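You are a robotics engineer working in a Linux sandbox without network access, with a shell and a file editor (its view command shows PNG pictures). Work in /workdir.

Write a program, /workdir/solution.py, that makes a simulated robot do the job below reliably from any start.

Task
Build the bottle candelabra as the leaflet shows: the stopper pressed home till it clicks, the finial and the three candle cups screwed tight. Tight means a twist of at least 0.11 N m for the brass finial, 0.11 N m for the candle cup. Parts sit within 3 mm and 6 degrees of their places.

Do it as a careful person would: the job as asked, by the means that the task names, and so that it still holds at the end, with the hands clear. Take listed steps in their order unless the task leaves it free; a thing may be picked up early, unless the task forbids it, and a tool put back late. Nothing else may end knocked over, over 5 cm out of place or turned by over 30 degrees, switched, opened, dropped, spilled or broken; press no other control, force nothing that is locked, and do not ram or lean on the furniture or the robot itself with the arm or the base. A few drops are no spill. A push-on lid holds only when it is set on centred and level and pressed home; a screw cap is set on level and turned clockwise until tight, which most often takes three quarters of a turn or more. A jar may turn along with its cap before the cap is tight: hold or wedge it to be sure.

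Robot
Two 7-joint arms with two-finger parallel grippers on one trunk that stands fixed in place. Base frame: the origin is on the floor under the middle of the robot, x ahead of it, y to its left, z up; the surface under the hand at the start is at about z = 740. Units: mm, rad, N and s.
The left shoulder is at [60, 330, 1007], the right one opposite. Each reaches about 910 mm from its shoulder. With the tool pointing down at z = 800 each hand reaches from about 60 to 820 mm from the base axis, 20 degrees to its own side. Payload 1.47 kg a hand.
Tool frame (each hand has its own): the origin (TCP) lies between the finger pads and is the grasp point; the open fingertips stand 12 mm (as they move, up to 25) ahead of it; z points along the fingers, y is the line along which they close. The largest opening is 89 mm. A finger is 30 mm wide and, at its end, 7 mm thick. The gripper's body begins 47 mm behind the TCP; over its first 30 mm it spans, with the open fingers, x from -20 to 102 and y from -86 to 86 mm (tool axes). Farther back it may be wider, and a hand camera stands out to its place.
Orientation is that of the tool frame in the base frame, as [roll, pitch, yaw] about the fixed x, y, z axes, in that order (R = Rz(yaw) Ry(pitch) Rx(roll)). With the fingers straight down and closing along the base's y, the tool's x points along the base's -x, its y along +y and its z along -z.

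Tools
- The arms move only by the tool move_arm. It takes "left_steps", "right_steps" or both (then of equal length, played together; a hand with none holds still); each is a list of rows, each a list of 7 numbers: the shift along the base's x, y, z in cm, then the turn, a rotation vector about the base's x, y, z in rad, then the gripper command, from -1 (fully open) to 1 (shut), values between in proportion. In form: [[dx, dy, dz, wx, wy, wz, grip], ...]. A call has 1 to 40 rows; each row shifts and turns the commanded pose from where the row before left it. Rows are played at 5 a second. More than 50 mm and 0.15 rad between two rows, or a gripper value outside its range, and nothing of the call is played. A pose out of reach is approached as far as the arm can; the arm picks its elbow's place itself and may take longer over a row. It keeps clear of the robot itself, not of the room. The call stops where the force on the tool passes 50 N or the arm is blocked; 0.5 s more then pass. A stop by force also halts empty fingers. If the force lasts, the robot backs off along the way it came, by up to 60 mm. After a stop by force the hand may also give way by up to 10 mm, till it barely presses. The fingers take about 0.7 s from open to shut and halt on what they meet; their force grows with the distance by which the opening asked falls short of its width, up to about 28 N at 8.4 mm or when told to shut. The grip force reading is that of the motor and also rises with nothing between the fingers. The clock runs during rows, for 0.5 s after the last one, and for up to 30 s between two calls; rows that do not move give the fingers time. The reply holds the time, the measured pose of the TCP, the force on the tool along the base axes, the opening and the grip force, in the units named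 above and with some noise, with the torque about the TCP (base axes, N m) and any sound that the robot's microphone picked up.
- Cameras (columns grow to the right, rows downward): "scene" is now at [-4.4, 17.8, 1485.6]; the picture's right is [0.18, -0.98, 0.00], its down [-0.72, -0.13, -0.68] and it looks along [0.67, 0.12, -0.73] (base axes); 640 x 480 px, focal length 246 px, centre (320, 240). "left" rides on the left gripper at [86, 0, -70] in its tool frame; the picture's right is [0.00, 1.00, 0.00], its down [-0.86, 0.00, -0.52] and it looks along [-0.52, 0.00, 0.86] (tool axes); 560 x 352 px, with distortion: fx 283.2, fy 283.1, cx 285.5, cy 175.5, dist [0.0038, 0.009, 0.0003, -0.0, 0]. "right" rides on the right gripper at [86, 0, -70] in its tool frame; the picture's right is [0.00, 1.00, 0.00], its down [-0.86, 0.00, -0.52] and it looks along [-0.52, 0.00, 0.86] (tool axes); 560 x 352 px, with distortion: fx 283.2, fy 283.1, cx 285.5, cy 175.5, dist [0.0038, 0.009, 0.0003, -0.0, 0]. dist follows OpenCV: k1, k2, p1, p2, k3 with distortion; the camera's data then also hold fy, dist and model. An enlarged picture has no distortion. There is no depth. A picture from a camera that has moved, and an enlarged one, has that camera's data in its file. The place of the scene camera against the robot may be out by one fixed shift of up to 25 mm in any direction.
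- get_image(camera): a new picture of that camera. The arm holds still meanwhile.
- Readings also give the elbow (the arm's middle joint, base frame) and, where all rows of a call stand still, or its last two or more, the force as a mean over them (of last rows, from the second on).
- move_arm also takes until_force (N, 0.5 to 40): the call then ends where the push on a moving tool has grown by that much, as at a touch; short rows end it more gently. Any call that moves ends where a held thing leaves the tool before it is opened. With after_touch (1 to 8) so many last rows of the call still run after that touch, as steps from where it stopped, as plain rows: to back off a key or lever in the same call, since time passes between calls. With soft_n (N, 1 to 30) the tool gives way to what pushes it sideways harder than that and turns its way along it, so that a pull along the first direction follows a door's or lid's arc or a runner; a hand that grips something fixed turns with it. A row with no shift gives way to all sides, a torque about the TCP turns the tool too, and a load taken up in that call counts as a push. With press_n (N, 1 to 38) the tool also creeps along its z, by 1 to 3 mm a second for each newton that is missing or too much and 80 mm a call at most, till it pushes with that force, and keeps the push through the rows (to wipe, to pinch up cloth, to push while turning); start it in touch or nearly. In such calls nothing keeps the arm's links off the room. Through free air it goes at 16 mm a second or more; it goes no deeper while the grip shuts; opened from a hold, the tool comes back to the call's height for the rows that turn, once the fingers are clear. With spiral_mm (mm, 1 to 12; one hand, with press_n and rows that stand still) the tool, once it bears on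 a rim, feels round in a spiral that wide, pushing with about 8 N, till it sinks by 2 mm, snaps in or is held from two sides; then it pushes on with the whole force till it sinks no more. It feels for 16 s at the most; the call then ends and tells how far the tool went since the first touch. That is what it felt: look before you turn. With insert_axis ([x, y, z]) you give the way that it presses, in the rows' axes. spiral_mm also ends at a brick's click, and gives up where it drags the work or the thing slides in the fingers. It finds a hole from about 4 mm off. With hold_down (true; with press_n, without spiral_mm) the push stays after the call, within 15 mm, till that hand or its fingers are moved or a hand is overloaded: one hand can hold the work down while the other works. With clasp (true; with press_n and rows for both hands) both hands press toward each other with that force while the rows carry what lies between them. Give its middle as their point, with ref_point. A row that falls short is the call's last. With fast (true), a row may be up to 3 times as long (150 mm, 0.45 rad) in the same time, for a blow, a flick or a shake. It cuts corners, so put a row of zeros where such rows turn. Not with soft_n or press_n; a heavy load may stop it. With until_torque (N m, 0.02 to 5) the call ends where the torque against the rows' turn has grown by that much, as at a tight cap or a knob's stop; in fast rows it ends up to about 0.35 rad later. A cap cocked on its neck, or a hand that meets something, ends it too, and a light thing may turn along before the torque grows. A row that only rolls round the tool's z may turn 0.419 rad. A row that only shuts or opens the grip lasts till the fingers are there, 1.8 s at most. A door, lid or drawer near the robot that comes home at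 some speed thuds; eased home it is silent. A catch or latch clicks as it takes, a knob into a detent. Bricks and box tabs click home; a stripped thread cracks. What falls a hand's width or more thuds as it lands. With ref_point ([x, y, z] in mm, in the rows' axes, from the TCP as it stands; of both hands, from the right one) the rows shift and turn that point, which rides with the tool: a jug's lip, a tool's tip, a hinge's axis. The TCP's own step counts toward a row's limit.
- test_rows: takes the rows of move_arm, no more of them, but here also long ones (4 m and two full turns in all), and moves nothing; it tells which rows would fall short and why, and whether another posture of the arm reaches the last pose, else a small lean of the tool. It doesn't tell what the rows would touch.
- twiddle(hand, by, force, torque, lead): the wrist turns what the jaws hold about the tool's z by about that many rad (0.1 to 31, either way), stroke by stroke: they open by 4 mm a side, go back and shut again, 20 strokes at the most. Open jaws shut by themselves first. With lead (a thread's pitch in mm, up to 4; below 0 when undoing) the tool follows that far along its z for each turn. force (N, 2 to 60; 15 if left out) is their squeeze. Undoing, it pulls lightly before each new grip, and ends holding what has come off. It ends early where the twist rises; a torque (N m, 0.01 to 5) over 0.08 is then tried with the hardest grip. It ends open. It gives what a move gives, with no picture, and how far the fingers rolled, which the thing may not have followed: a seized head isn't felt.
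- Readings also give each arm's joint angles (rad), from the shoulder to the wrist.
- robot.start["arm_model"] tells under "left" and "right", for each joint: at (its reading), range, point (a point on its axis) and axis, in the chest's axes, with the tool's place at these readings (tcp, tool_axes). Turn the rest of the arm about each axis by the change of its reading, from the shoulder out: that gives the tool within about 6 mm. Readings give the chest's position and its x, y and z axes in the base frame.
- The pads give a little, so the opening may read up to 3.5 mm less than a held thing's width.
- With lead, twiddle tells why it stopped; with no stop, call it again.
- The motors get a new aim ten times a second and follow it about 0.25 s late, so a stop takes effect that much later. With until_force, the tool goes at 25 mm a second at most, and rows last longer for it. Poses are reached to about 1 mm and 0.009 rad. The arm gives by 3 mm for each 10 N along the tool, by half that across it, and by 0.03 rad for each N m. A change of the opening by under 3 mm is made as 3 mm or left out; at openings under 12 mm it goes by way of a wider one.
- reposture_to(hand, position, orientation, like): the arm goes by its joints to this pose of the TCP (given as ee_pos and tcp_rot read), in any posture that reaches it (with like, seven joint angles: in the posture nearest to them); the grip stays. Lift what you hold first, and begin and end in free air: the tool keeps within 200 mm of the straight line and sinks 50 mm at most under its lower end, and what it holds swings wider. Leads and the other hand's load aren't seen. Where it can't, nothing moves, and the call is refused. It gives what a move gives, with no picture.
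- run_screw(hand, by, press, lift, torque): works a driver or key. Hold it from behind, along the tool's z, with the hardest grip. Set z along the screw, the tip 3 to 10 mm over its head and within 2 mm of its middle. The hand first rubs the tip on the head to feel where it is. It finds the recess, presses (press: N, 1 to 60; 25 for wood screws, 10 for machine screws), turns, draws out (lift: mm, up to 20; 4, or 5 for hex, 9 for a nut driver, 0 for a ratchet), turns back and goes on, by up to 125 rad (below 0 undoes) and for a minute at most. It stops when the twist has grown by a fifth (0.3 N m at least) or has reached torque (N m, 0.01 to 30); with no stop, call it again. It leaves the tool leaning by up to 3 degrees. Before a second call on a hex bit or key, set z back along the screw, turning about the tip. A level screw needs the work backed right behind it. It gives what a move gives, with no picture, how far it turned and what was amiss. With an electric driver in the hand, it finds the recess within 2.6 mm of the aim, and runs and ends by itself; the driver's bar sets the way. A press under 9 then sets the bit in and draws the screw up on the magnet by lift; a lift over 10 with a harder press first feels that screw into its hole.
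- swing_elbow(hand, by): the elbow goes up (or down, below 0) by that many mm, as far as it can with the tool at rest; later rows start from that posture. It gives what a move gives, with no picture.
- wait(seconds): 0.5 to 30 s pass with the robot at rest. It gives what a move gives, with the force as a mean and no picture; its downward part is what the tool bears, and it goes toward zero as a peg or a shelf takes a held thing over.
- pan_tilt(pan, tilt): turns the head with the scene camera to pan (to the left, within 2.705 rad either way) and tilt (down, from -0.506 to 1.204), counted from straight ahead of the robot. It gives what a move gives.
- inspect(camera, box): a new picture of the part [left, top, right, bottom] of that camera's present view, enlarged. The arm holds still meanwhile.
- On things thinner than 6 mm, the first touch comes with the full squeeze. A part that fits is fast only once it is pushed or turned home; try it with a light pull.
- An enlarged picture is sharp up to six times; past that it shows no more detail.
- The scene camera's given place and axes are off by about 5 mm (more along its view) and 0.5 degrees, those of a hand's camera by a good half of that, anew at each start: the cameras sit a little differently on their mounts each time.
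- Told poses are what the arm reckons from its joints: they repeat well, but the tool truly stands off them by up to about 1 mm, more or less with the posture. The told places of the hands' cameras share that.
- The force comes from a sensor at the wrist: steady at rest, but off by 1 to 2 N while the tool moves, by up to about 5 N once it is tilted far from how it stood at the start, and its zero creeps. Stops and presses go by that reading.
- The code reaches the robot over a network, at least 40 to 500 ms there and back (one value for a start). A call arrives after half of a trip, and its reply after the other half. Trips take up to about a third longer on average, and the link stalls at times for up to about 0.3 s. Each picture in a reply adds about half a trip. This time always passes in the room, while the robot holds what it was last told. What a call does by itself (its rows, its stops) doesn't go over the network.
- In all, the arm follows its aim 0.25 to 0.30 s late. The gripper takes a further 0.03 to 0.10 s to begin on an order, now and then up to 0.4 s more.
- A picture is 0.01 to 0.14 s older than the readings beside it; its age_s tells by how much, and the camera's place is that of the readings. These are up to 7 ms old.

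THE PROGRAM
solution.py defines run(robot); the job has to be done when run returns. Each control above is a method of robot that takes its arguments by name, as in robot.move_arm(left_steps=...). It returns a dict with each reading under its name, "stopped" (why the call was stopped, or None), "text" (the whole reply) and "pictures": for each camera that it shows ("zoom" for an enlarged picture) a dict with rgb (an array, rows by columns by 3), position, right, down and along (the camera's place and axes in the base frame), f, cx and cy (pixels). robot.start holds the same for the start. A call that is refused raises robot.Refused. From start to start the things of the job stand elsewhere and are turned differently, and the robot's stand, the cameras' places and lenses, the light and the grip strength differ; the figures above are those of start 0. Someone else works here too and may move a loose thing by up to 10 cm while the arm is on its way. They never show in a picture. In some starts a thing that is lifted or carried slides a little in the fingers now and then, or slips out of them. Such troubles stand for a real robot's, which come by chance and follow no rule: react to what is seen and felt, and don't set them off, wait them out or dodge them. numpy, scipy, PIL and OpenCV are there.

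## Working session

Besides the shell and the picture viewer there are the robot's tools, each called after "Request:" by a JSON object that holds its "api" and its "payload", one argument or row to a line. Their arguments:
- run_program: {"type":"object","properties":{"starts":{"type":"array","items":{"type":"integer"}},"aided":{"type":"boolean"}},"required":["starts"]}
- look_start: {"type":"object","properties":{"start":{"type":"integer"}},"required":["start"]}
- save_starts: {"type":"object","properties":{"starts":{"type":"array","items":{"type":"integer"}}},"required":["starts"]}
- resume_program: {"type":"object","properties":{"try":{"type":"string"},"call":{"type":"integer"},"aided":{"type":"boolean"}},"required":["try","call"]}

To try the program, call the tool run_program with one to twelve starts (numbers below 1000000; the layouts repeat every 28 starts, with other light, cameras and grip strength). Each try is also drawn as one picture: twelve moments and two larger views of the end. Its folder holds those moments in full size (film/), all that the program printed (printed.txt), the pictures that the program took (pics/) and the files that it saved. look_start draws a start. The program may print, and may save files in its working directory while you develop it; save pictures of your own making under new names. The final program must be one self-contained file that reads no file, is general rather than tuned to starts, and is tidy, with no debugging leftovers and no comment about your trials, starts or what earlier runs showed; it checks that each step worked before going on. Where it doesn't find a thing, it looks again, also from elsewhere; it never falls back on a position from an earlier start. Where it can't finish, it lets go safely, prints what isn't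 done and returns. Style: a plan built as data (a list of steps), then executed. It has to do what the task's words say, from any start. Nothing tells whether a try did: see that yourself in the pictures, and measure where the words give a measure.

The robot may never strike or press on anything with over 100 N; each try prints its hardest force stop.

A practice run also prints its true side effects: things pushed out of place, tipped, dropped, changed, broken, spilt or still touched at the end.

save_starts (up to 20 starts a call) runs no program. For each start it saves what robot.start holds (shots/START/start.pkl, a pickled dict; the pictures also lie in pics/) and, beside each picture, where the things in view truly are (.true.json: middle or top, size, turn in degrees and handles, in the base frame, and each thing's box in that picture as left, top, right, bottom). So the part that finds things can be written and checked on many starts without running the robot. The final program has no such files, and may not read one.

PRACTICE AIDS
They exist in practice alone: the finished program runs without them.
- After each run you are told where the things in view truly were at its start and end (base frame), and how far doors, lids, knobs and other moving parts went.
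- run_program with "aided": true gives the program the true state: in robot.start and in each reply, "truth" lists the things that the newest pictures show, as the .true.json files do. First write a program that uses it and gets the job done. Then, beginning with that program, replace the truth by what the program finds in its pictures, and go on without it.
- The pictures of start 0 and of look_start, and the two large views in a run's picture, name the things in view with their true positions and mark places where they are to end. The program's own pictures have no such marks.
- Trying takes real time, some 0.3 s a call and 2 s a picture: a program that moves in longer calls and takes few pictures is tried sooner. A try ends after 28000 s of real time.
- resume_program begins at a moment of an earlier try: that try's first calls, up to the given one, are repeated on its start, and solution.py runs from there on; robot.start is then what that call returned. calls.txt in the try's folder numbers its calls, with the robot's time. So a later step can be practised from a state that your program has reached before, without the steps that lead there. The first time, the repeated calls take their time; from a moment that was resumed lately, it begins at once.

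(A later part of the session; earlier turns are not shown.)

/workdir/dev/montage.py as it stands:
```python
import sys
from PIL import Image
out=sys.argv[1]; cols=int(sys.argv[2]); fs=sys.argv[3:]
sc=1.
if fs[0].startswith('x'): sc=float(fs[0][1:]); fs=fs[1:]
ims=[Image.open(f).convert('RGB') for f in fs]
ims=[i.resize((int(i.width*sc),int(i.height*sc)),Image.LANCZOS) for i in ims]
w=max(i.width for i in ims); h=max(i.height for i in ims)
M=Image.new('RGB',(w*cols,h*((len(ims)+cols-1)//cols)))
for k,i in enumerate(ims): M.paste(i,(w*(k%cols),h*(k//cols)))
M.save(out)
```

```bash
cd /workdir; cat > dev/lib1.py <<'E'
import json, pickle
import numpy as np, cv2
from PIL import Image
from scipy.spatial.transform import Rotation as Rot
np.set_printoptions(precision=1,suppress=True,linewidth=200)
UP=np.array([0,0,1.])
def ori(az,tilt=0.):
    return Rot.from_euler('ZY',[az,-tilt],degrees=True).as_matrix()@np.diag([1.,-1.,-1.])
def hdir(az): return np.array([np.cos(np.radians(az)),np.sin(np.radians(az)),0.])
def reach(w): return np.interp(w,[0,14,30,40,48,55,70,89],[24.2,24.8,24.4,23.6,22.8,21.7,18,11.9])
class Hand:
    def __init__(s,bot,name):
        s.bot=bot; s.name=name; s.sync(); w=s.read('width')
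        s.g=1. if s.read('gripper_force')>10 else float(np.clip(1-2*w/89,-1,1))
    def read(s,k): return s.bot.last[f'{s.name}_{k}']
    @property
    def pos(s): return np.array(s.read('ee_pos'),float)
    @property
    def rot(s): return Rot.from_euler('xyz',s.read('tcp_rot')).as_matrix()
    @property
    def F(s): return np.array(s.read('ft_force'),float)
    def angles(s,R):
        a=np.degrees(np.arctan2(R[0,1],-R[1,1]))
        if s.name=='left' and a>140: a-=360
        if s.name=='right' and a<-140: a+=360
        return a,np.degrees(np.arctan2(R[2,0],-R[2,2]))
    def sync(s):
        s.p=s.pos; s.R=s.rot; s.az,s.tilt=s.angles(s.R)
    def say(s,tag=''):
        r=s.bot.last; a,t=s.angles(s.rot)
        extra=[l[:150] for l in r['text'].split('\n') if not l.startswith(('left','right','chest','head','time','stopped'))]
        print(f"[{r['time']:.1f}] {tag} {s.name[0]} p={s.pos} e={s.pos-s.p} az={a:.1f} t={t:.1f} F={s.F} T={s.read('torque')} w={s.read('width')} gf={s.read('gripper_force')} {(r['stopped'] or '')[:80]} {extra or ''}")
    def play(s,poses,tag='',**kw):
        """poses: (p,az,tilt,grip)"""
        for i in range(0,len(poses),40):
            rows=[]; p,R=s.p,s.R; p0=p; chunk=poses[i:i+40]
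            for q,az,tilt,g in chunk:
                Q=ori(az,tilt); rows.append([float(x) for x in (*(q-p)/10,*Rot.from_matrix(Q@R.T).as_rotvec(),g)]); p,R=q,Q
            s.bot.last=s.bot.r.move_arm(**{s.name+'_steps':rows},**kw)
            s.p,s.az,s.tilt,s.g=chunk[-1]; s.R=R
            if s.bot.last['stopped']:
                s.sync(); s.say(tag); return False
        s.say(tag); return True
    def line(s,p,az=None,tilt=None,step=40.,turn=8.,start=None):
        p0,a0,t0,g=start or (s.p,s.az,s.tilt,s.g); p=np.array(p,float)
        az=a0 if az is None else az; tilt=t0 if tilt is None else tilt
        n=int(max(1,np.ceil(np.linalg.norm(p-p0)/step),np.ceil(np.hypot(az-a0,tilt-t0)/turn)))
        return [(p0+(p-p0)*k,a0+(az-a0)*k,t0+(tilt-t0)*k,g) for k in np.arange(1,n+1)/n]
    def to(s,p,az=None,tilt=None,step=40.,turn=8.,tag='to',**kw): return s.play(s.line(p,az,tilt,step,turn),tag,**kw)
    def by(s,d,step=40.,tag='by',**kw): return s.to(s.p+d,step=step,tag=tag,**kw)
    def grip(s,w,n=1): return s.play([(s.p,s.az,s.tilt,float(np.clip(1-2*w/89,-1,1)))]*n,'grip')
    def arc(s,c,az,dz=0.,turn=8.,start=None):
        p0,a0,t0,g=start or (s.p,s.az,s.tilt,s.g); n=int(max(1,np.ceil(abs(az-a0)/turn))); c=np.array([c[0],c[1],0.])
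        return [(c+Rot.from_euler('z',(az-a0)*k,degrees=True).apply(p0-c)+UP*dz*k,a0+(az-a0)*k,t0,g) for k in np.arange(1,n+1)/n]
    def camera(s):
        R=s.rot; p=s.pos+R@[86,0,-70]
        return dict(position=p,right=R@[0,1,0],down=R@[-.856,0,-.517],along=R@[-.517,0,.856],f=283.2,cx=285.5,cy=175.5)
    def look_at(s,P,az,pitch,dist):
        """camera looks toward azimuth az, pitch degrees below level; camera under the gripper"""
        R=ori(az+180,-(90-pitch-31.1)); d=hdir(az)*np.cos(np.radians(pitch))-UP*np.sin(np.radians(pitch))
        return np.array(P)-dist*d-R@[86,0,-70],-(90-pitch-31.1)
def corner(axis_xy,z,az,tilt,w,lead=1.):
    R=ori(az,tilt); c=np.array([axis_xy[0],axis_xy[1],z])
    if tilt==0: return c+UP*reach(w)
    return c-lead*hdir(az)-R@[-15,0,reach(w)]
def proj(c,P):
    d=np.array(P,float)-c['position']; z=d@c['along']
    return c['cx']+c['f']*(d@c['right'])/z, c['cy']+c['f']*(d@c['down'])/z, z
class Bot:
    def __init__(s,robot):
        s.r=robot; s.last=robot.start; s.L=Hand(s,'left'); s.R=Hand(s,'right')
    def save(s,p,name,r=None):
        Image.fromarray(p['rgb']).save(name+'.png')
        d={k:v for k,v in p.items() if k!='rgb'}; d['state']={k:v for k,v in s.last.items() if k not in('pictures','text')}
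        if r is not None: d['truth']=r.get('truth')
        pickle.dump(d,open(name+'.pkl','wb'))
    def shot(s,cam,name):
        r=s.r.get_image(camera=cam); s.save(r['pictures'][cam],name,r); return r['pictures'][cam]
    def zoom(s,h,P,half,name):
        c=h.camera(); u,v,z=proj(c,P); W,H=(560,352)
        hv=min(max(half*c['f']/z,H/12),H/2); hu=hv*W/H
        u=np.clip(u,hu,W-hu); v=np.clip(v,hv,H-hv)
        r=s.r.inspect(camera=h.name,box=[float(u-hu),float(v-hv),float(u+hu),float(v+hv)]); p=r['pictures']['zoom']
        s.save(p,name,r); return r
    def truth(s,names,r=None,near=None):
        r=r or s.r.get_image(camera='scene'); out=[]
        for x in r.get('truth') or []:
            if any(n in x['name'] for n in names) and (near is None or x['centre'][2]>near):
                print('   T',x['name'],x.get('centre'),'yaw',x.get('yaw'),'tilt',x.get('tilt'),x.get('foot_top_z')); out.append(x)
        return out
E
cat > dev/e10.py <<'E'
def run(robot):
    b=Bot(robot); L,R=b.L,b.R
    c=np.array([685.,69.7])
    L.p[:2]=c; L.R=ori(-60,0)
    L.play(L.line(L.p-UP*1.5,-60,0)+[],'pre')
    L.play(L.arc(c,-180,-.33,turn=20),'stroke')
    R.to([480,0,1000],10,60)
    R.to([560,70,860],0,70)
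    tcp=np.array([685,69.5,825])-ori(0,70)[:,2]*3
    R.to(tcp,0,70,step=20)
    R.grip(0)
    L.say('left')
    b.truth(['finial','bottle','bracket'])
    z=L.p[2]
    for k in range(12):
        L.grip(30)
        L.play(L.arc(c,120,0,turn=23.5),'back')
        L.grip(0)
        if not L.play(L.arc(c,-180,-300/360,turn=15),'stroke',until_torque=.06): break
    R.say('right')
    b.truth(['finial','bottle','bracket'])
    if L.az<-120:
        L.grip(30); L.play(L.arc(c,0,0,turn=23.5),'back'); L.grip(0)
    for k in range(14):
        L.play(L.arc(c,L.az-4,0,turn=2),'tight')
    b.truth(['finial','bottle','bracket'])
    L.grip(40); L.by(UP*40)
    R.grip(89); R.to([560,70,860],0,70,step=20); R.to([480,0,1000],20,40)
    L.to([500,300,1050],-60,0)
    b.truth(['finial','bottle','bracket'])
E
cat dev/lib1.py dev/e10.py > solution.py
```

```text
(no output)
```

Request:
{"api": "resume_program", "payload": {
  "try": "runs/009_start1",
  "call": 84,
  "aided": true
}}

```text
start 1: the program ran to its end; ended at 227 s after 58 calls; force stops 0; side effects: none; picture: runs/014_start1/film.png
truly, at the start (base frame, mm): small banded bottle middle [710.0, 210.0, 824.0], turned 0.0 degrees; three-armed bracket middle [663.0, 315.0, 775.0], turned -90.0 degrees; drip pan middle [575.0, -65.0, 754.0], turned 0.0 degrees; short red candle middle [725.0, -80.0, 784.0], turned 0.0 degrees; drip pan middle [575.0, -143.0, 754.0], turned 0.0 degrees; short red candle middle [725.0, -145.0, 784.0], turned 0.0 degrees; drip pan middle [575.0, -221.0, 754.0], turned 0.0 degrees; short red candle middle [725.0, -210.0, 784.0], turned 0.0 degrees; brass stopper middle [575.0, 205.0, 779.0], turned 0.0 degrees; brass finial middle [570.0, 135.0, 765.0], turned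 0.0 degrees; candle cup middle [647.0, -75.0, 765.0], turned 0.0 degrees; candle cup middle [647.0, -145.0, 765.0], turned 0.0 degrees; candle cup middle [647.0, -215.0, 765.0], turned 0.0 degrees; work board middle [650.0, 70.0, 756.0], turned -90.0 degrees; iron foot middle [685.0, 70.0, 766.0], turned -90.0 degrees
truly, at the end (base frame, mm): small banded bottle middle [685.0, 68.0, 834.0], turned -1.0 degrees; three-armed bracket middle [703.0, 68.0, 939.0], turned -91.0 degrees; drip pan middle [575.0, -65.0, 754.0], turned 0.0 degrees; short red candle middle [725.0, -80.0, 784.0], turned 0.0 degrees; drip pan middle [575.0, -143.0, 754.0], turned 0.0 degrees; short red candle middle [725.0, -145.0, 784.0], turned 0.0 degrees; drip pan middle [575.0, -221.0, 754.0], turned 0.0 degrees; short red candle middle [725.0, -210.0, 784.0], turned 0.0 degrees; brass stopper middle [685.0, 68.0, 915.0], turned -1.0 degrees; brass finial middle [685.0, 68.0, 953.0], turned 165.0 degrees; candle cup middle [647.0, -75.0, 765.0], turned 0.0 degrees; candle cup middle [647.0, -145.0, 765.0], turned 0.0 degrees; candle cup middle [647.0, -215.0, 765.0], turned 0.0 degrees; work board middle [650.0, 70.0, 756.0], turned -90.0 degrees; iron foot middle [685.0, 69.0, 766.0], turned -90.0 degrees; folded yellow t-shirt middle [668.0, 608.0, 771.0], turned -89.0 degrees
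gf=28.1  
[206.6] tight l p=[685.5  69.2 965.7] e=[0.3 0.1 0. ] az=53.5 t=0.1 F=[ 0.1 -0.2  0. ] T=[-0.02, -0.03, 0.18] w=21.8 gf=27.5  
[207.6] tight l p=[685.5  69.1 965.7] e=[0.3 0.  0. ] az=49.7 t=0.1 F=[0.1 0.  0.1] T=[-0.01, -0.03, 0.21] w=21.8 gf=28.1  
[208.6] tight l p=[685.7  69.3 965.7] e=[0.6 0.2 0. ] az=45.4 t=0.2 F=[ 0.1 -0.2  0.1] T=[-0.03, -0.02, 0.22] w=21.8 gf=27.8  
[209.8] tight l p=[685.3  69.5 965.8] e=[0.2 0.4 0.1] az=41.5 t=0.3 F=[0.4 0.4 0.1] T=[-0.03, -0.04, 0.17] w=21.8 gf=27.8  
[210.8] tight l p=[685.4  69.2 965.7] e=[0.4 0.1 0. ] az=37.5 t=0.2 F=[ 0.1 -0.3  0.1] T=[-0.02, -0.02, 0.12] w=21.8 gf=28.3  
[211.8] tight l p=[685.6  69.2 965.7] e=[0.6 0.1 0. ] az=33.4 t=0.2 F=[ 0.  -0.1  0. ] T=[-0.02, -0.06, 0.08] w=21.4 gf=27.9  
[212.8] tight l p=[685.5  69.  965.6] e=[ 0.6 -0.1 -0.1] az=29.1 t=0.2 F=[ 0.1 -0.2  0. ] T=[-0.02, -0.01, 0.01] w=21.1 gf=28.0  
[213.9] tight l p=[685.5  68.9 965.6] e=[ 0.6 -0.2 -0.1] az=25.4 t=0.2 F=[-0.1 -0.2 -0.2] T=[-0.02, -0.05, 0.17] w=20.7 gf=28.0  
[214.9] tight l p=[685.6  69.  965.6] e=[ 0.7 -0.1 -0.1] az=21.7 t=0.2 F=[ 0.  -0.3  0. ] T=[-0.02, -0.03, 0.24] w=21.1 gf=27.9  
[215.9] tight l p=[685.7  69.  965.6] e=[ 0.9 -0.1 -0.1] az=17.7 t=0.2 F=[ 0.2 -0.3 -0.1] T=[-0.02, -0.01, 0.28] w=21.1 gf=27.8  
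   T small banded bottle [685.0, 68.0, 834.0] yaw -1.0 tilt 0 [759.0, 909.0]
   T three-armed bracket [703.0, 68.0, 939.0] yaw -91.0 tilt 0 [920.0, 958.0]
   T brass finial [685.0, 69.0, 953.0] yaw 164.0 tilt 0 [937.0, 969.0]
[217.0] grip l p=[685.7  68.9 965.6] e=[ 0.9 -0.2 -0.1] az=17.2 t=0.2 F=[-0.1  0.  -0.1] T=[-0.01, -0.01, -0.01] w=40.6 gf=0.1  
[218.1] by l p=[ 685.6   70.  1006.6] e=[0.8 0.9 0.9] az=17.2 t=0.2 F=[-0.2  0.   0. ] T=[-0.01, -0.04, 0.0] w=40.6 gf=0.1  
[220.1] grip r p=[682.5  69.9 825.9] e=[ 0.3  0.4 -0.1] az=-0.1 t=69.8 F=[-1.1 -0.2  0.3] T=[0.01, 0.0, 0.02] w=88.9 gf=0.0  
[222.2] to r p=[559.2  69.5 859.5] e=[-0.8 -0.5 -0.5] az=0.0 t=69.8 F=[-0.9 -0.2  0.6] T=[0.01, 0.06, 0.02] w=88.9 gf=0.0  
[223.8] to r p=[478.9   0.6 999.4] e=[-1.1  0.6 -0.6] az=20.2 t=40.2 F=[-0.9  0.1  0.3] T=[-0.02, -0.05, -0.04] w=88.9 gf=0.1  
[226.6] to l p=[ 499.9  300.6 1049.9] e=[-0.1  0.6 -0.1] az=-59.9 t=0.1 F=[-0.4  0.2  0.1] T=[-0.04, -0.05, 0.01] w=40.6 gf=0.0  
   T small banded bottle [685.0, 68.0, 834.0] yaw -1.0 tilt 0 [759.0, 909.0]
   T three-armed bracket [703.0, 68.0, 939.0] yaw -91.0 tilt 0 [920.0, 958.0]
   T brass finial [685.0, 68.0, 953.0] yaw 165.0 tilt 0 [937.0, 969.0]
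```

```bash
cd /workdir; f=$(ls -d runs/* | tail -1)/printed.txt; grep -v -E "back|grip l" $f | cut -c1-190 | head -32
```

```text
[114.7] pre l p=[685.1  70.  967.8] e=[0.1 0.3 1.5] az=-60.2 t=0.3 F=[0.3 0.  1.8] T=[-0.01, 0.0, 0.01] w=21.8 gf=28.1  
[116.5] stroke l p=[685.   69.3 967.6] e=[ 0.  -0.4  1.6] az=-180.2 t=-0.2 F=[0.3 0.7 4.5] T=[0.08, 0.03, 0.02] w=21.8 gf=27.8  
[120.0] to r p=[ 480.6   -0.5 1000.6] e=[ 0.6 -0.5  0.6] az=10.1 t=60.2 F=[-0.9 -0.3  0.2] T=[0.02, -0.04, 0.01] w=88.9 gf=0.0  
[121.8] to r p=[560.6  69.2 860.2] e=[ 0.6 -0.8  0.2] az=-0.1 t=69.9 F=[-0.8  0.1  0.3] T=[0.0, 0.01, -0.01] w=88.9 gf=0.1  
[123.8] to r p=[682.7  69.9 825.7] e=[ 0.5  0.4 -0.3] az=-0.1 t=69.9 F=[-0.9 -0.1  0.2] T=[0.02, -0.01, 0.03] w=88.9 gf=0.1  
[125.5] grip r p=[682.7  69.5 826.2] e=[0.5 0.  0.2] az=-0.1 t=69.9 F=[-0.6  2.3  0.2] T=[0.06, -0.02, 0.01] w=57.7 gf=27.8  
[125.5] left l p=[685.   69.  967.5] e=[ 0.  -0.7  1.5] az=-180.2 t=-0.2 F=[0.5 0.1 3.8] T=[0.04, -0.01, 0.01] w=21.8 gf=28.0  
   T small banded bottle [685.0, 69.0, 834.0] yaw -1.0 tilt 0 [759.0, 909.0]
   T three-armed bracket [703.0, 68.0, 939.0] yaw -91.0 tilt 0 [920.0, 958.0]
   T brass finial [685.0, 69.0, 958.0] yaw -120.0 tilt 0 [942.0, 974.0]
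[138.3] stroke l p=[685.3  69.  964.8] e=[ 0.3 -0.7 -0.3] az=-179.8 t=0.2 F=[-0.5 -0.9 -1.7] T=[0.01, 0.01, 0.0] w=21.8 gf=28.4  
[150.2] stroke l p=[684.7  69.3 964.9] e=[-0.3 -0.4  0.6] az=-179.8 t=0.0 F=[-0.2 -1.2  0.1] T=[0.04, -0.02, 0.0] w=20.7 gf=28.4  
[161.2] stroke l p=[685.2  69.5 964.2] e=[ 0.2 -0.2  0.7] az=-179.8 t=0.3 F=[-1.6 -0.9  0. ] T=[0.01, -0.01, 0.01] w=21.8 gf=27.4  
[172.4] stroke l p=[685.   69.2 964.4] e=[ 0.  -0.5  1.8] az=-179.9 t=0.0 F=[-0.9 -1.4  0. ] T=[-0.11, -0.03, -0.01] w=21.8 gf=28.1  
[183.7] stroke l p=[684.9  69.4 964.6] e=[-0.1 -0.3  2.8] az=-180.1 t=0.2 F=[-2.3 -1.   0. ] T=[0.0, -0.03, -0.01] w=20.7 gf=28.1  
[194.5] stroke l p=[684.9  69.3 965.5] e=[-0.1 -0.4  4.5] az=-179.7 t=0.0 F=[-0.6 -0.8  0.8] T=[-0.03, 0.07, -0.02] w=21.8 gf=27.8  
[201.4] stroke l p=[685.4  69.2 965.7] e=[0. 0. 0.] az=72.8 t=0.1 F=[0.3 0.  0.8] T=[-0.05, -0.03, -0.06] w=21.8 gf=27.5 stopped in row 4 (left hand): the torque grew by the amount asked; th
[201.4] right r p=[682.7  68.9 826.2] e=[ 0.5 -0.6  0.2] az=0.1 t=69.9 F=[-0.9  0.5  0.3] T=[0.08, 0.06, 0.06] w=57.7 gf=27.8 stopped in row 4 (left hand): the torque grew by the amount aske
   T small banded bottle [685.0, 68.0, 834.0] yaw -1.0 tilt 0 [759.0, 909.0]
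   T three-armed bracket [703.0, 68.0, 939.0] yaw -91.0 tilt 0 [920.0, 958.0]
   T brass finial [685.0, 69.0, 953.0] yaw -167.0 tilt 0 [937.0, 969.0]
[202.5] tight l p=[685.4  69.3 965.7] e=[0.  0.1 0. ] az=69.1 t=0.1 F=[ 0.1 -0.2  0.3] T=[-0.02, -0.02, 0.07] w=21.8 gf=27.9  
[203.5] tight l p=[685.4  69.3 965.7] e=[0.1 0.2 0. ] az=65.4 t=0.1 F=[ 0.1 -0.1  0.2] T=[-0.04, -0.02, 0.08] w=21.8 gf=27.9  
[204.5] tight l p=[685.4  69.2 965.7] e=[0.1 0.1 0. ] az=61.3 t=0.1 F=[-0.1  0.1  0. ] T=[-0.03, -0.06, 0.1] w=21.8 gf=28.0  
[205.5] tight l p=[685.4  69.2 965.7] e=[0.2 0.1 0. ] az=57.4 t=0.1 F=[ 0.  -0.1  0.1] T=[-0.02, -0.03, 0.14] w=21.8 gf=28.1  
[206.6] tight l p=[685.5  69.2 965.7] e=[0.3 0.1 0. ] az=53.5 t=0.1 F=[ 0.1 -0.2  0. ] T=[-0.02, -0.03, 0.18] w=21.8 gf=27.5  
[207.6] tight l p=[685.5  69.1 965.7] e=[0.3 0.  0. ] az=49.7 t=0.1 F=[0.1 0.  0.1] T=[-0.01, -0.03, 0.21] w=21.8 gf=28.1  
[208.6] tight l p=[685.7  69.3 965.7] e=[0.6 0.2 0. ] az=45.4 t=0.2 F=[ 0.1 -0.2  0.1] T=[-0.03, -0.02, 0.22] w=21.8 gf=27.8  
[209.8] tight l p=[685.3  69.5 965.8] e=[0.2 0.4 0.1] az=41.5 t=0.3 F=[0.4 0.4 0.1] T=[-0.03, -0.04, 0.17] w=21.8 gf=27.8  
[210.8] tight l p=[685.4  69.2 965.7] e=[0.4 0.1 0. ] az=37.5 t=0.2 F=[ 0.1 -0.3  0.1] T=[-0.02, -0.02, 0.12] w=21.8 gf=28.3  
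[211.8] tight l p=[685.6  69.2 965.7] e=[0.6 0.1 0. ] az=33.4 t=0.2 F=[ 0.  -0.1  0. ] T=[-0.02, -0.06, 0.08] w=21.4 gf=27.9  
[212.8] tight l p=[685.5  69.  965.6] e=[ 0.6 -0.1 -0.1] az=29.1 t=0.2 F=[ 0.1 -0.2  0. ] T=[-0.02, -0.01, 0.01] w=21.1 gf=28.0  
```

```bash
cd /workdir; f=runs/014_start1/printed.txt; sed -n 11,36p $f | cut -c1-150; cat > dev/e11.py <<'E'
def run(robot):
    b=Bot(robot); L,R=b.L,b.R
    c=np.array([685.,68.5]); A=c+72*hdir(-1)[:2]
    tp,t=L.look_at([*A,955],-60,10,260); print(tp,t)
    L.to(tp,-240+0,t) if False else None
    az,T=30,42
    def watch(n,P,half=30):
        r=b.zoom(L,P,half,n); return r
    # observer: camera above the gripper
    R0=ori(-60,90); d=R0@[-.517,0,.856]; L.to(np.array([*A,960])-300*d-R0@[86,0,-70],-60,90)
    b.shot('left','obs')
    R.grip(70)
    p=corner([575,-65],750.5,az,T,48)
    R.to(p+UP*100,az,T); R.to(p+UP*15); R.to(p,step=5); off=R.pos[:2]-[575,-65]; z0=R.pos[2]-749
    R.grip(0); R.by(UP*20,step=10); R.by(UP*220)
    R.to([*(A+off),z0+975]); R.to([*(A+off),z0+962],step=10)
    b.truth(['pan','bracket'],near=900); watch('pan0',[*A,955]); b.zoom(R,[*A,962],30,'pan0r')
    for k in range(4):
        R.by(-UP*3,step=1)
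    b.truth(['pan','bracket'],near=900); watch('pan1',[*A,955])
    R.grip(62); R.by(UP*40)
    b.truth(['pan','bracket'],near=900); watch('pan2',[*A,955]); b.zoom(R,[*A,962],30,'pan2r')
    az=70
    p=corner([647,-75],763,az-40,T,25)
    R.to([647,-75,1010]); R.grip(50); R.to(p+UP*50); R.to(p,step=20); off=R.pos[:2]-[647,-75]; z0=R.pos[2]-749
    R.grip(0); R.by(UP*20,step=10); R.by(UP*220)
    R.to([*(A+off),z0+975]); R.play(R.arc(A,az)); R.by(-UP*13,step=5)
    b.truth(['cup','bracket'],near=900); watch('cup0',[*A,965]); b.zoom(R,[*A,975],30,'cup0r')
    for k in range(4):
        R.by(-UP*1.25,step=1)
    b.truth(['cup','bracket'],near=900); watch('cup1',[*A,965])
E
cat dev/lib1.py dev/e11.py > solution.py; tail -1 runs/014_start1/calls.txt
```

```text
[127.5] grip l p=[684.9  69.  967.4] e=[-0.1 -0.7  1.4] az=-180.3 t=-0.2 F=[0.1 0.  0. ] T=[0.01, 0.03, 0.0] w=30.0 gf=0.0  
[130.8] back l p=[685.2  69.9 965.3] e=[ 0.2  0.2 -0.7] az=120.2 t=0.1 F=[ 0.2 -0.1 -0.2] T=[0.04, 0.03, 0.01] w=30.0 gf=0.0  
[132.1] grip l p=[685.1  69.6 965.6] e=[ 0.1 -0.1 -0.4] az=120.1 t=-0.0 F=[ 0.1 -0.2  0.3] T=[0.0, 0.01, 0.01] w=21.8 gf=27.9  
[138.3] stroke l p=[685.3  69.  964.8] e=[ 0.3 -0.7 -0.3] az=-179.8 t=0.2 F=[-0.5 -0.9 -1.7] T=[0.01, 0.01, 0.0] w=21.8 gf=28.4  
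[140.1] grip l p=[685.3  69.  964.9] e=[ 0.3 -0.7 -0.2] az=-179.8 t=0.2 F=[0.1 0.  0.1] T=[0.01, 0.03, 0.01] w=30.0 gf=0.0  
[143.3] back l p=[684.8  69.7 964.7] e=[-0.2  0.  -0.4] az=120.4 t=0.1 F=[-0.2  0.3  0. ] T=[-0.04, -0.03, 0.0] w=30.0 gf=0.0  
[144.3] grip l p=[685.2  69.6 965.8] e=[ 0.2 -0.1  0.7] az=120.3 t=0.0 F=[-0.1 -0.1  0.6] T=[-0.02, -0.01, 0.01] w=20.7 gf=27.5  
[150.2] stroke l p=[684.7  69.3 964.9] e=[-0.3 -0.4  0.6] az=-179.8 t=0.0 F=[-0.2 -1.2  0.1] T=[0.04, -0.02, 0.0] w=20.7 gf=28.4  
[151.2] grip l p=[684.7  69.4 964.9] e=[-0.3 -0.3  0.6] az=-179.8 t=0.0 F=[-0.2  0.   0. ] T=[0.0, -0.03, 0.01] w=30.4 gf=0.1  
[154.4] back l p=[685.   69.7 965. ] e=[0.  0.  0.7] az=120.2 t=0.0 F=[-0.3  0.  -0.1] T=[0.01, -0.04, 0.01] w=30.4 gf=0.1  
[155.4] grip l p=[685.   69.8 964.9] e=[0.  0.1 0.6] az=120.2 t=0.0 F=[0.  0.1 0. ] T=[-0.01, -0.01, 0.01] w=21.8 gf=28.1  
[161.2] stroke l p=[685.2  69.5 964.2] e=[ 0.2 -0.2  0.7] az=-179.8 t=0.3 F=[-1.6 -0.9  0. ] T=[0.01, -0.01, 0.01] w=21.8 gf=27.4  
[162.7] grip l p=[685.4  69.1 965.4] e=[ 0.4 -0.6  1.9] az=-179.8 t=0.3 F=[-0.3  0.   0.2] T=[0.01, -0.04, 0.01] w=30.0 gf=0.1  
[166.0] back l p=[685.5  69.2 965. ] e=[ 0.5 -0.5  1.5] az=120.3 t=0.1 F=[ 0.1 -0.3 -0.3] T=[0.04, 0.02, 0.0] w=30.0 gf=0.2  
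[167.0] grip l p=[685.3  69.4 965.1] e=[ 0.3 -0.3  1.6] az=120.2 t=0.1 F=[0.  0.  0.2] T=[0.0, 0.0, 0.01] w=21.8 gf=28.3  
[172.4] stroke l p=[685.   69.2 964.4] e=[ 0.  -0.5  1.8] az=-179.9 t=0.0 F=[-0.9 -1.4  0. ] T=[-0.11, -0.03, -0.01] w=21.8 gf=28.1  
[173.4] grip l p=[685.2  69.2 965.4] e=[ 0.2 -0.5  2.8] az=-179.9 t=0.0 F=[0.  0.2 0.1] T=[-0.02, 0.01, 0.0] w=30.0 gf=0.0  
[176.7] back l p=[684.5  69.9 965. ] e=[-0.5  0.2  2.4] az=120.7 t=0.1 F=[-0.3  0.4  0. ] T=[-0.07, -0.04, 0.01] w=30.0 gf=0.0  
[177.9] grip l p=[684.6  69.9 965.2] e=[-0.4  0.2  2.6] az=120.2 t=0.0 F=[0.1 0.3 0. ] T=[-0.05, -0.03, 0.0] w=20.7 gf=27.7  
[183.7] stroke l p=[684.9  69.4 964.6] e=[-0.1 -0.3  2.8] az=-180.1 t=0.2 F=[-2.3 -1.   0. ] T=[0.0, -0.03, -0.01] w=20.7 gf=28.1  
[184.7] grip l p=[685.   69.1 965.9] e=[ 0.  -0.6  4.1] az=-179.5 t=0.2 F=[-0.2  0.1  0.1] T=[-0.02, -0.03, 0.0] w=30.4 gf=0.1  
[188.1] back l p=[684.5  69.6 965.5] e=[-0.5 -0.1  3.7] az=120.3 t=0.2 F=[-0.2  0.  -0.2] T=[-0.02, -0.02, 0.0] w=30.4 gf=0.0  
[189.1] grip l p=[685.   69.3 966.5] e=[ 0.  -0.4  4.7] az=120.3 t=0.1 F=[ 0.5 -0.5  1.7] T=[-0.05, -0.05, 0.01] w=21.8 gf=27.9  
[194.5] stroke l p=[684.9  69.3 965.5] e=[-0.1 -0.4  4.5] az=-179.7 t=0.0 F=[-0.6 -0.8  0.8] T=[-0.03, 0.07, -0.02] w=21.8 gf=27.8  
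[195.6] grip l p=[685.2  69.8 965.4] e=[0.2 0.1 4.4] az=-179.6 t=0.0 F=[0. 0. 0.] T=[-0.01, 0.0, 0.0] w=30.0 gf=0.0  
[198.8] back l p=[685.1  69.7 965. ] e=[0.1 0.  4. ] az=120.6 t=-0.1 F=[-0.3 -0.3  0.3] T=[0.05, -0.05, 0.01] w=30.0 gf=0.1  
142 226.7 s get_image
```

Request:
{"api": "resume_program", "payload": {
  "try": "runs/014_start1",
  "call": 142,
  "aided": true
}}

```text
start 1: the program ran to its end; ended at 272 s after 44 calls; force stops 0; side effects: candle cup0 is still touched; picture: runs/015_start1/film.png
truly, at the start (base frame, mm): small banded bottle middle [710.0, 210.0, 824.0], turned 0.0 degrees; three-armed bracket middle [663.0, 315.0, 775.0], turned -90.0 degrees; drip pan middle [575.0, -65.0, 754.0], turned 0.0 degrees; short red candle middle [725.0, -80.0, 784.0], turned 0.0 degrees; drip pan middle [575.0, -143.0, 754.0], turned 0.0 degrees; short red candle middle [725.0, -145.0, 784.0], turned 0.0 degrees; drip pan middle [575.0, -221.0, 754.0], turned 0.0 degrees; short red candle middle [725.0, -210.0, 784.0], turned 0.0 degrees; brass stopper middle [575.0, 205.0, 779.0], turned 0.0 degrees; brass finial middle [570.0, 135.0, 765.0], turned 0.0 degrees; candle cup middle [647.0, -75.0, 765.0], turned 0.0 degrees; candle cup middle [647.0, -145.0, 765.0], turned 0.0 degrees; candle cup middle [647.0, -215.0, 765.0], turned 0.0 degrees; work board middle [650.0, 70.0, 756.0], turned -90.0 degrees; iron foot middle [685.0, 70.0, 766.0], turned -90.0 degrees
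truly, at the end (base frame, mm): small banded bottle middle [686.0, 68.0, 834.0], turned -1.0 degrees; three-armed bracket middle [703.0, 68.0, 939.0], turned -91.0 degrees; drip pan middle [757.0, 68.0, 955.0], turned 1.0 degrees; short red candle middle [725.0, -80.0, 784.0], turned 0.0 degrees; drip pan middle [575.0, -143.0, 754.0], turned 0.0 degrees; short red candle middle [725.0, -145.0, 784.0], turned 0.0 degrees; drip pan middle [575.0, -221.0, 754.0], turned 0.0 degrees; short red candle middle [725.0, -210.0, 784.0], turned 0.0 degrees; brass stopper middle [686.0, 68.0, 915.0], turned -1.0 degrees; brass finial middle [686.0, 68.0, 953.0], turned 164.0 degrees; candle cup middle [757.0, 67.0, 974.0], turned 40.0 degrees; candle cup middle [647.0, -145.0, 765.0], turned 0.0 degrees; candle cup middle [647.0, -215.0, 765.0], turned 0.0 degrees; iron foot middle [685.0, 69.0, 766.0], turned -90.0 degrees; work board middle [650.0, 70.0, 756.0], turned -90.0 degrees; green fabric paint middle [930.0, -120.0, 779.0], turned -90.0 degrees
8 979. ] e=[ 0.3 -0.8  0.1] az=29.9 t=41.8 F=[-0.6  0.   0.5] T=[-0.03, -0.01, -0.03] w=62.4 gf=0.2  
[250.7] by r p=[ 753.1   63.3 1019.7] e=[ 0.1 -0.3  0.8] az=29.9 t=41.9 F=[-0.7  0.2  0.4] T=[-0.04, -0.04, -0.05] w=62.4 gf=0.0  
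   T three-armed bracket [703.0, 67.0, 939.0] yaw -91.0 tilt 0 [920.0, 958.0]
   T drip pan [757.0, 65.0, 955.0] yaw 0.0 tilt 0 [949.0, 960.0]
[253.0] to r p=[ 647.1  -75.7 1010.6] e=[ 0.1 -0.7  0.6] az=29.8 t=41.9 F=[-0.5  0.   0.1] T=[-0.01, -0.02, -0.03] w=62.4 gf=0.1  
[254.0] grip r p=[ 647.2  -75.5 1010.5] e=[ 0.2 -0.5  0.5] az=29.8 t=41.8 F=[-0.6  0.   0.2] T=[-0.01, -0.04, -0.04] w=50.3 gf=0.1  
[255.6] to r p=[641.9 -78.4 841.8] e=[ 0.3 -0.3  0.5] az=29.8 t=41.9 F=[-0.4  0.1  0.4] T=[-0.03, -0.01, -0.03] w=50.3 gf=0.0  
[256.8] to r p=[641.8 -78.2 791.8] e=[ 0.2 -0.1  0.5] az=29.9 t=41.8 F=[-0.7  0.   0.4] T=[-0.04, -0.03, -0.03] w=50.3 gf=0.0  
[258.6] grip r p=[641.6 -78.5 791.6] e=[ 0.  -0.4  0.3] az=29.9 t=41.8 F=[-0.7 -0.1  0.4] T=[-0.04, -0.03, -0.04] w=26.1 gf=28.1  
[259.6] by r p=[641.1 -78.6 812.1] e=[-0.5 -0.5  0.8] az=29.8 t=41.8 F=[-0.7 -0.1 -0.4] T=[-0.01, -0.05, -0.04] w=26.1 gf=28.1  
[261.4] by r p=[ 641.1  -79.  1031.7] e=[-0.5 -0.9  0.4] az=29.8 t=41.8 F=[-0.6  0.  -0.3] T=[-0.03, -0.03, -0.04] w=26.1 gf=27.8  
[263.8] to r p=[ 751.3   63.  1018.6] e=[-0.5 -1.   0.8] az=29.8 t=41.9 F=[-0.5  0.1 -0.1] T=[-0.04, 0.0, -0.02] w=26.1 gf=27.8  
[265.4]  r p=[ 754.7   60.2 1019.2] e=[-0.4 -1.2  1.4] az=69.7 t=41.8 F=[-0.6  0.1 -0.2] T=[-0.03, -0.04, -0.06] w=26.1 gf=28.0  
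[267.4] by r p=[ 755.3   61.  1006.3] e=[ 0.2 -0.4  1.5] az=69.8 t=41.8 F=[-0.6  0.   0. ] T=[-0.06, -0.03, -0.07] w=26.1 gf=27.8  
   T three-armed bracket [703.0, 67.0, 939.0] yaw -91.0 tilt 0 [920.0, 958.0]
   T candle cup [757.0, 67.0, 979.0] yaw 40.0 tilt 0 [962.0, 995.0]
[269.2] by r p=[ 755.4   61.1 1004.4] e=[ 0.3 -0.3  0.9] az=69.8 t=41.8 F=[-0.5 -0.1 -0.1] T=[-0.05, -0.02, -0.06] w=26.1 gf=28.4  
[270.2] by r p=[ 755.1   61.2 1003.1] e=[ 0.  -0.2  0.8] az=69.8 t=41.8 F=[-0.6  0.1  0. ] T=[-0.07, -0.03, -0.07] w=26.1 gf=28.0  
[271.2] by r p=[ 755.3   61.2 1002. ] e=[ 0.2 -0.2  1. ] az=69.8 t=41.8 F=[-0.7  0.1  0.1] T=[-0.08, -0.04, -0.08] w=26.1 gf=28.3  
[272.2] by r p=[ 755.4   60.9 1000.6] e=[ 0.3 -0.5  0.8] az=69.8 t=41.8 F=[-0.7  0.1 -0.2] T=[-0.05, -0.04, -0.07] w=26.1 gf=28.1  
   T three-armed bracket [703.0, 68.0, 939.0] yaw -91.0 tilt 0 [920.0, 958.0]
   T candle cup [757.0, 67.0, 974.0] yaw 40.0 tilt 0 [957.0, 990.0]
```

```bash
cd /workdir; d=$(ls -d runs/* | tail -1); cut -c1-150 $d/printed.txt | head -28; cd $d; python3 ../../dev/montage.py /tmp/a.png 3 x0.75 obs.png pan0.png pan0r.png pan1.png pan2.png pan2r.png cup0.png cup0r.png cup1.png
```

```text
[ 683.6  194.3 1018.9] -48.9
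[229.7] to l p=[ 664.9  229.5 1028.8] e=[ 1.3  0.5 -0.3] az=-60.3 t=89.8 F=[-0.1 -0.2  0.5] T=[0.14, -0.01, 0.07] w=40.6 gf=0.1  
[231.3] grip r p=[479.8   1.  999.6] e=[ 0.1 -0.2  0. ] az=20.0 t=39.9 F=[-0.7  0.   0.5] T=[-0.02, -0.02, -0.02] w=69.4 gf=0.0  
[232.9] to r p=[570.9 -68.1 877.8] e=[ 0.3 -0.5  0.3] az=29.9 t=42.0 F=[-0.4  0.   0.3] T=[-0.02, -0.02, -0.03] w=69.4 gf=0.0  
[234.2] to r p=[570.4 -68.  793.3] e=[-0.2 -0.4  0.8] az=29.9 t=41.9 F=[-0.8  0.3  0.2] T=[-0.04, -0.05, -0.05] w=69.4 gf=0.1  
[235.4] to r p=[571.  -68.6 777.9] e=[ 0.4 -1.   0.4] az=29.9 t=41.8 F=[-0.8  0.2  0.5] T=[-0.05, -0.04, -0.05] w=69.4 gf=0.1  
[237.2] grip r p=[570.9 -68.6 777.9] e=[ 0.3 -1.   0.4] az=29.9 t=41.8 F=[-0.7  0.1  0.4] T=[-0.03, -0.04, -0.04] w=47.2 gf=28.1  
[238.2] by r p=[570.6 -68.6 797.9] e=[ 0.  -1.   0.4] az=29.9 t=41.8 F=[-0.8 -0.2  0.1] T=[0.01, -0.05, -0.03] w=47.2 gf=27.7  
[240.0] by r p=[ 570.5  -68.6 1018.5] e=[-0.1 -1.   1. ] az=29.8 t=41.7 F=[-0.9  0.2  0. ] T=[-0.03, -0.09, -0.06] w=47.2 gf=27.1  
[241.9] to r p=[ 752.7   63.4 1004.3] e=[-0.3 -0.2  0.4] az=29.9 t=41.9 F=[-0.9  0.2  0.1] T=[-0.03, -0.06, -0.05] w=47.2 gf=27.7  
[242.9] to r p=[752.9  62.9 991.4] e=[-0.1 -0.7  0.5] az=29.9 t=41.9 F=[-0.8  0.1  0.4] T=[-0.04, -0.02, -0.05] w=47.2 gf=27.9  
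   T three-armed bracket [703.0, 68.0, 939.0] yaw -91.0 tilt 0 [920.0, 958.0]
   T drip pan [757.0, 65.0, 967.0] yaw 0.0 tilt 0 [961.0, 972.0]
[244.7] by r p=[752.8  62.7 988. ] e=[-0.2 -0.9  0.1] az=30.0 t=41.8 F=[-0.6  0.1  0.4] T=[-0.04, -0.01, -0.04] w=47.2 gf=27.4  
[245.9] by r p=[753.2  63.1 986.4] e=[ 0.2 -0.5  1.5] az=29.9 t=42.0 F=[-0.2  0.9  2.2] T=[-0.03, -0.05, -0.07] w=47.2 gf=27.8  
[247.2] by r p=[753.1  62.7 982.3] e=[ 0.1 -0.9  0.4] az=30.0 t=41.8 F=[-0.4  0.6  0.1] T=[-0.04, -0.02, -0.04] w=47.2 gf=27.7  
[248.4] by r p=[753.4  62.7 979. ] e=[ 0.4 -0.9  0.1] az=29.9 t=41.9 F=[-0.5  0.   1. ] T=[-0.02, -0.01, -0.02] w=47.2 gf=27.3  
   T three-armed bracket [703.0, 67.0, 939.0] yaw -91.0 tilt 0 [920.0, 958.0]
   T drip pan [757.0, 65.0, 955.0] yaw 0.0 tilt 0 [949.0, 960.0]
[249.7] grip r p=[753.3  62.8 979. ] e=[ 0.3 -0.8  0.1] az=29.9 t=41.8 F=[-0.6  0.   0.5] T=[-0.03, -0.01, -0.03] w=62.4 gf=0.2  
[250.7] by r p=[ 753.1   63.3 1019.7] e=[ 0.1 -0.3  0.8] az=29.9 t=41.9 F=[-0.7  0.2  0.4] T=[-0.04, -0.04, -0.05] w=62.4 gf=0.0  
   T three-armed bracket [703.0, 67.0, 939.0] yaw -91.0 tilt 0 [920.0, 958.0]
   T drip pan [757.0, 65.0, 955.0] yaw 0.0 tilt 0 [949.0, 960.0]
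[253.0] to r p=[ 647.1  -75.7 1010.6] e=[ 0.1 -0.7  0.6] az=29.8 t=41.9 F=[-0.5  0.   0.1] T=[-0.01, -0.02, -0.03] w=62.4 gf=0.1  
[254.0] grip r p=[ 647.2  -75.5 1010.5] e=[ 0.2 -0.5  0.5] az=29.8 t=41.8 F=[-0.6  0.   0.2] T=[-0.01, -0.04, -0.04] w=50.3 gf=0.1  
[255.6] to r p=[641.9 -78.4 841.8] e=[ 0.3 -0.3  0.5] az=29.8 t=41.9 F=[-0.4  0.1  0.4] T=[-0.03, -0.01, -0.03] w=50.3 gf=0.0  
[256.8] to r p=[641.8 -78.2 791.8] e=[ 0.2 -0.1  0.5] az=29.9 t=41.8 F=[-0.7  0.   0.4] T=[-0.04, -0.03, -0.03] w=50.3 gf=0.0  
[258.6] grip r p=[641.6 -78.5 791.6] e=[ 0.  -0.4  0.3] az=29.9 t=41.8 F=[-0.7 -0.1  0.4] T=[-0.04, -0.03, -0.04] w=26.1 gf=28.1  
```

View /tmp/a.png

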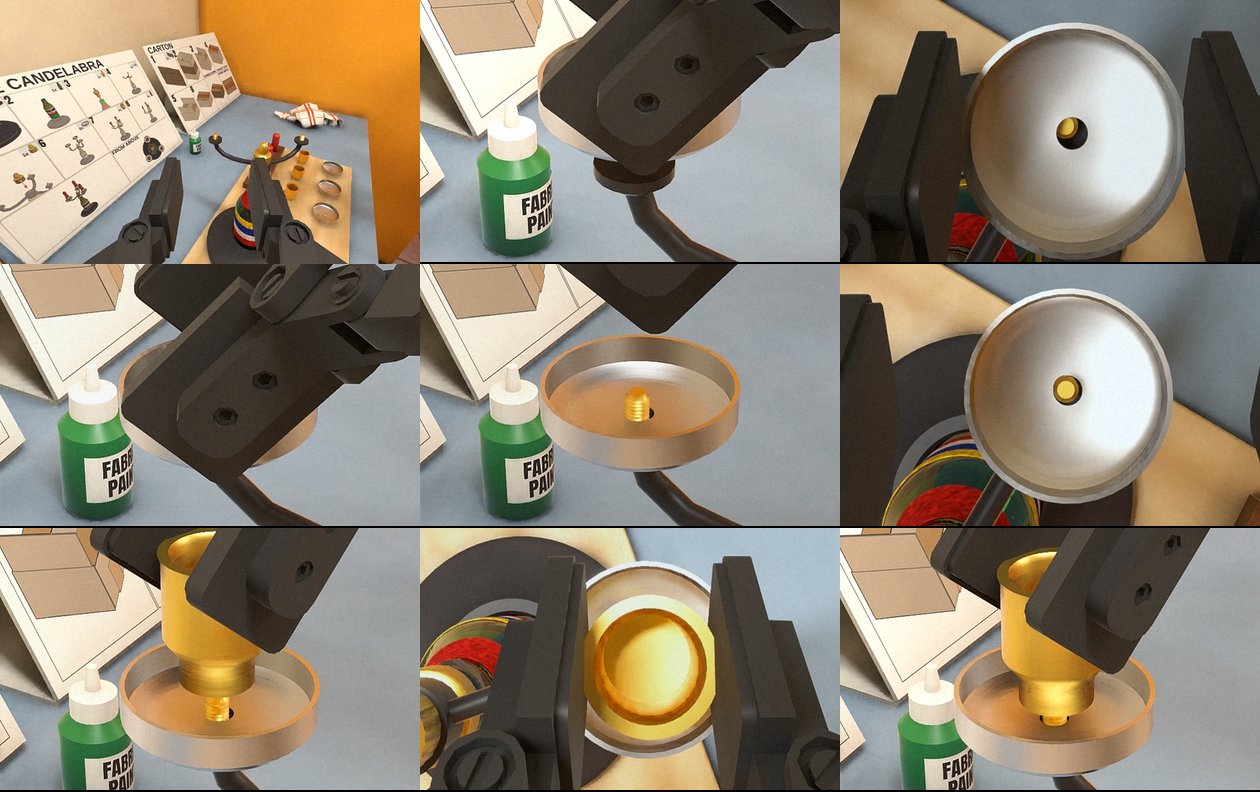

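```bash
cd /workdir; tail -1 runs/015_start1/calls.txt; cat > dev/e12.py <<'E'
def run(robot):
    b=Bot(robot); L,R=b.L,b.R
    A=np.array([757,67.3])
    R.p=np.array([755.1,61.4,999.8]); R.az,R.tilt=70,42; R.R=ori(70,42)
    L.by(-60*hdir(-60)+UP*20)
    def watch(n,P,half=30): return b.zoom(L,P,half,n)
    for k in range(4):
        R.by(-UP*1.,step=1)
        if R.F[2]>1.2: break
    b.truth(['cup','bracket'],near=900)
    g0=1-2*40/89
    for k in range(32):
        ok=R.play(R.arc(A,-10,-80/360),'stroke',until_torque=.07)
        if k<3 or not ok: b.truth(['cup','bracket'],near=900)
        if not ok: break
        R.grip(38)
        R.play(R.arc(A,70),'back')
        R.grip(0)
    watch('cup2',[*A,965])
    if R.az<40:
        R.grip(38); R.play(R.arc(A,70),'back'); R.grip(0)
    for k in range(12):
        R.play(R.arc(A,R.az-4,0,turn=2),'tight')
    b.truth(['cup','bracket'],near=900)
    R.grip(45); R.by(UP*50); watch('cup3',[*A,965])
    az,T=30,42
    R.to([700,-80,1050],az,T)
    p=corner([725,-80],784,az,T,19)
    R.to(p+UP*60); R.to(p,step=20); off=R.pos[:2]-[725,-80]; z0=R.pos[2]-749
    R.grip(0); R.by(UP*30,step=10); R.by(UP*220)
    t=b.truth(['cup'],near=900)[0]; A=np.array(t['centre'][:2])
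    R.to([*(A+off),z0+1000]); R.to([*(A+off),z0+990],step=10)
    b.truth(['cup','candle'],near=900); watch('can0',[*A,990],40); b.zoom(R,[*A,1010],30,'can0r')
    for k in range(11):
        R.by(-UP*3,step=1)
        if R.F[2]>6: break
    b.truth(['cup','candle','bracket'],near=900); watch('can1',[*A,990],40)
    R.grip(40); R.by(UP*50)
    b.truth(['cup','candle','bracket'],near=900); watch('can2',[*A,990],45)
E
cat dev/lib1.py dev/e12.py > solution.py
```

```text
186 272.4 s inspect
```

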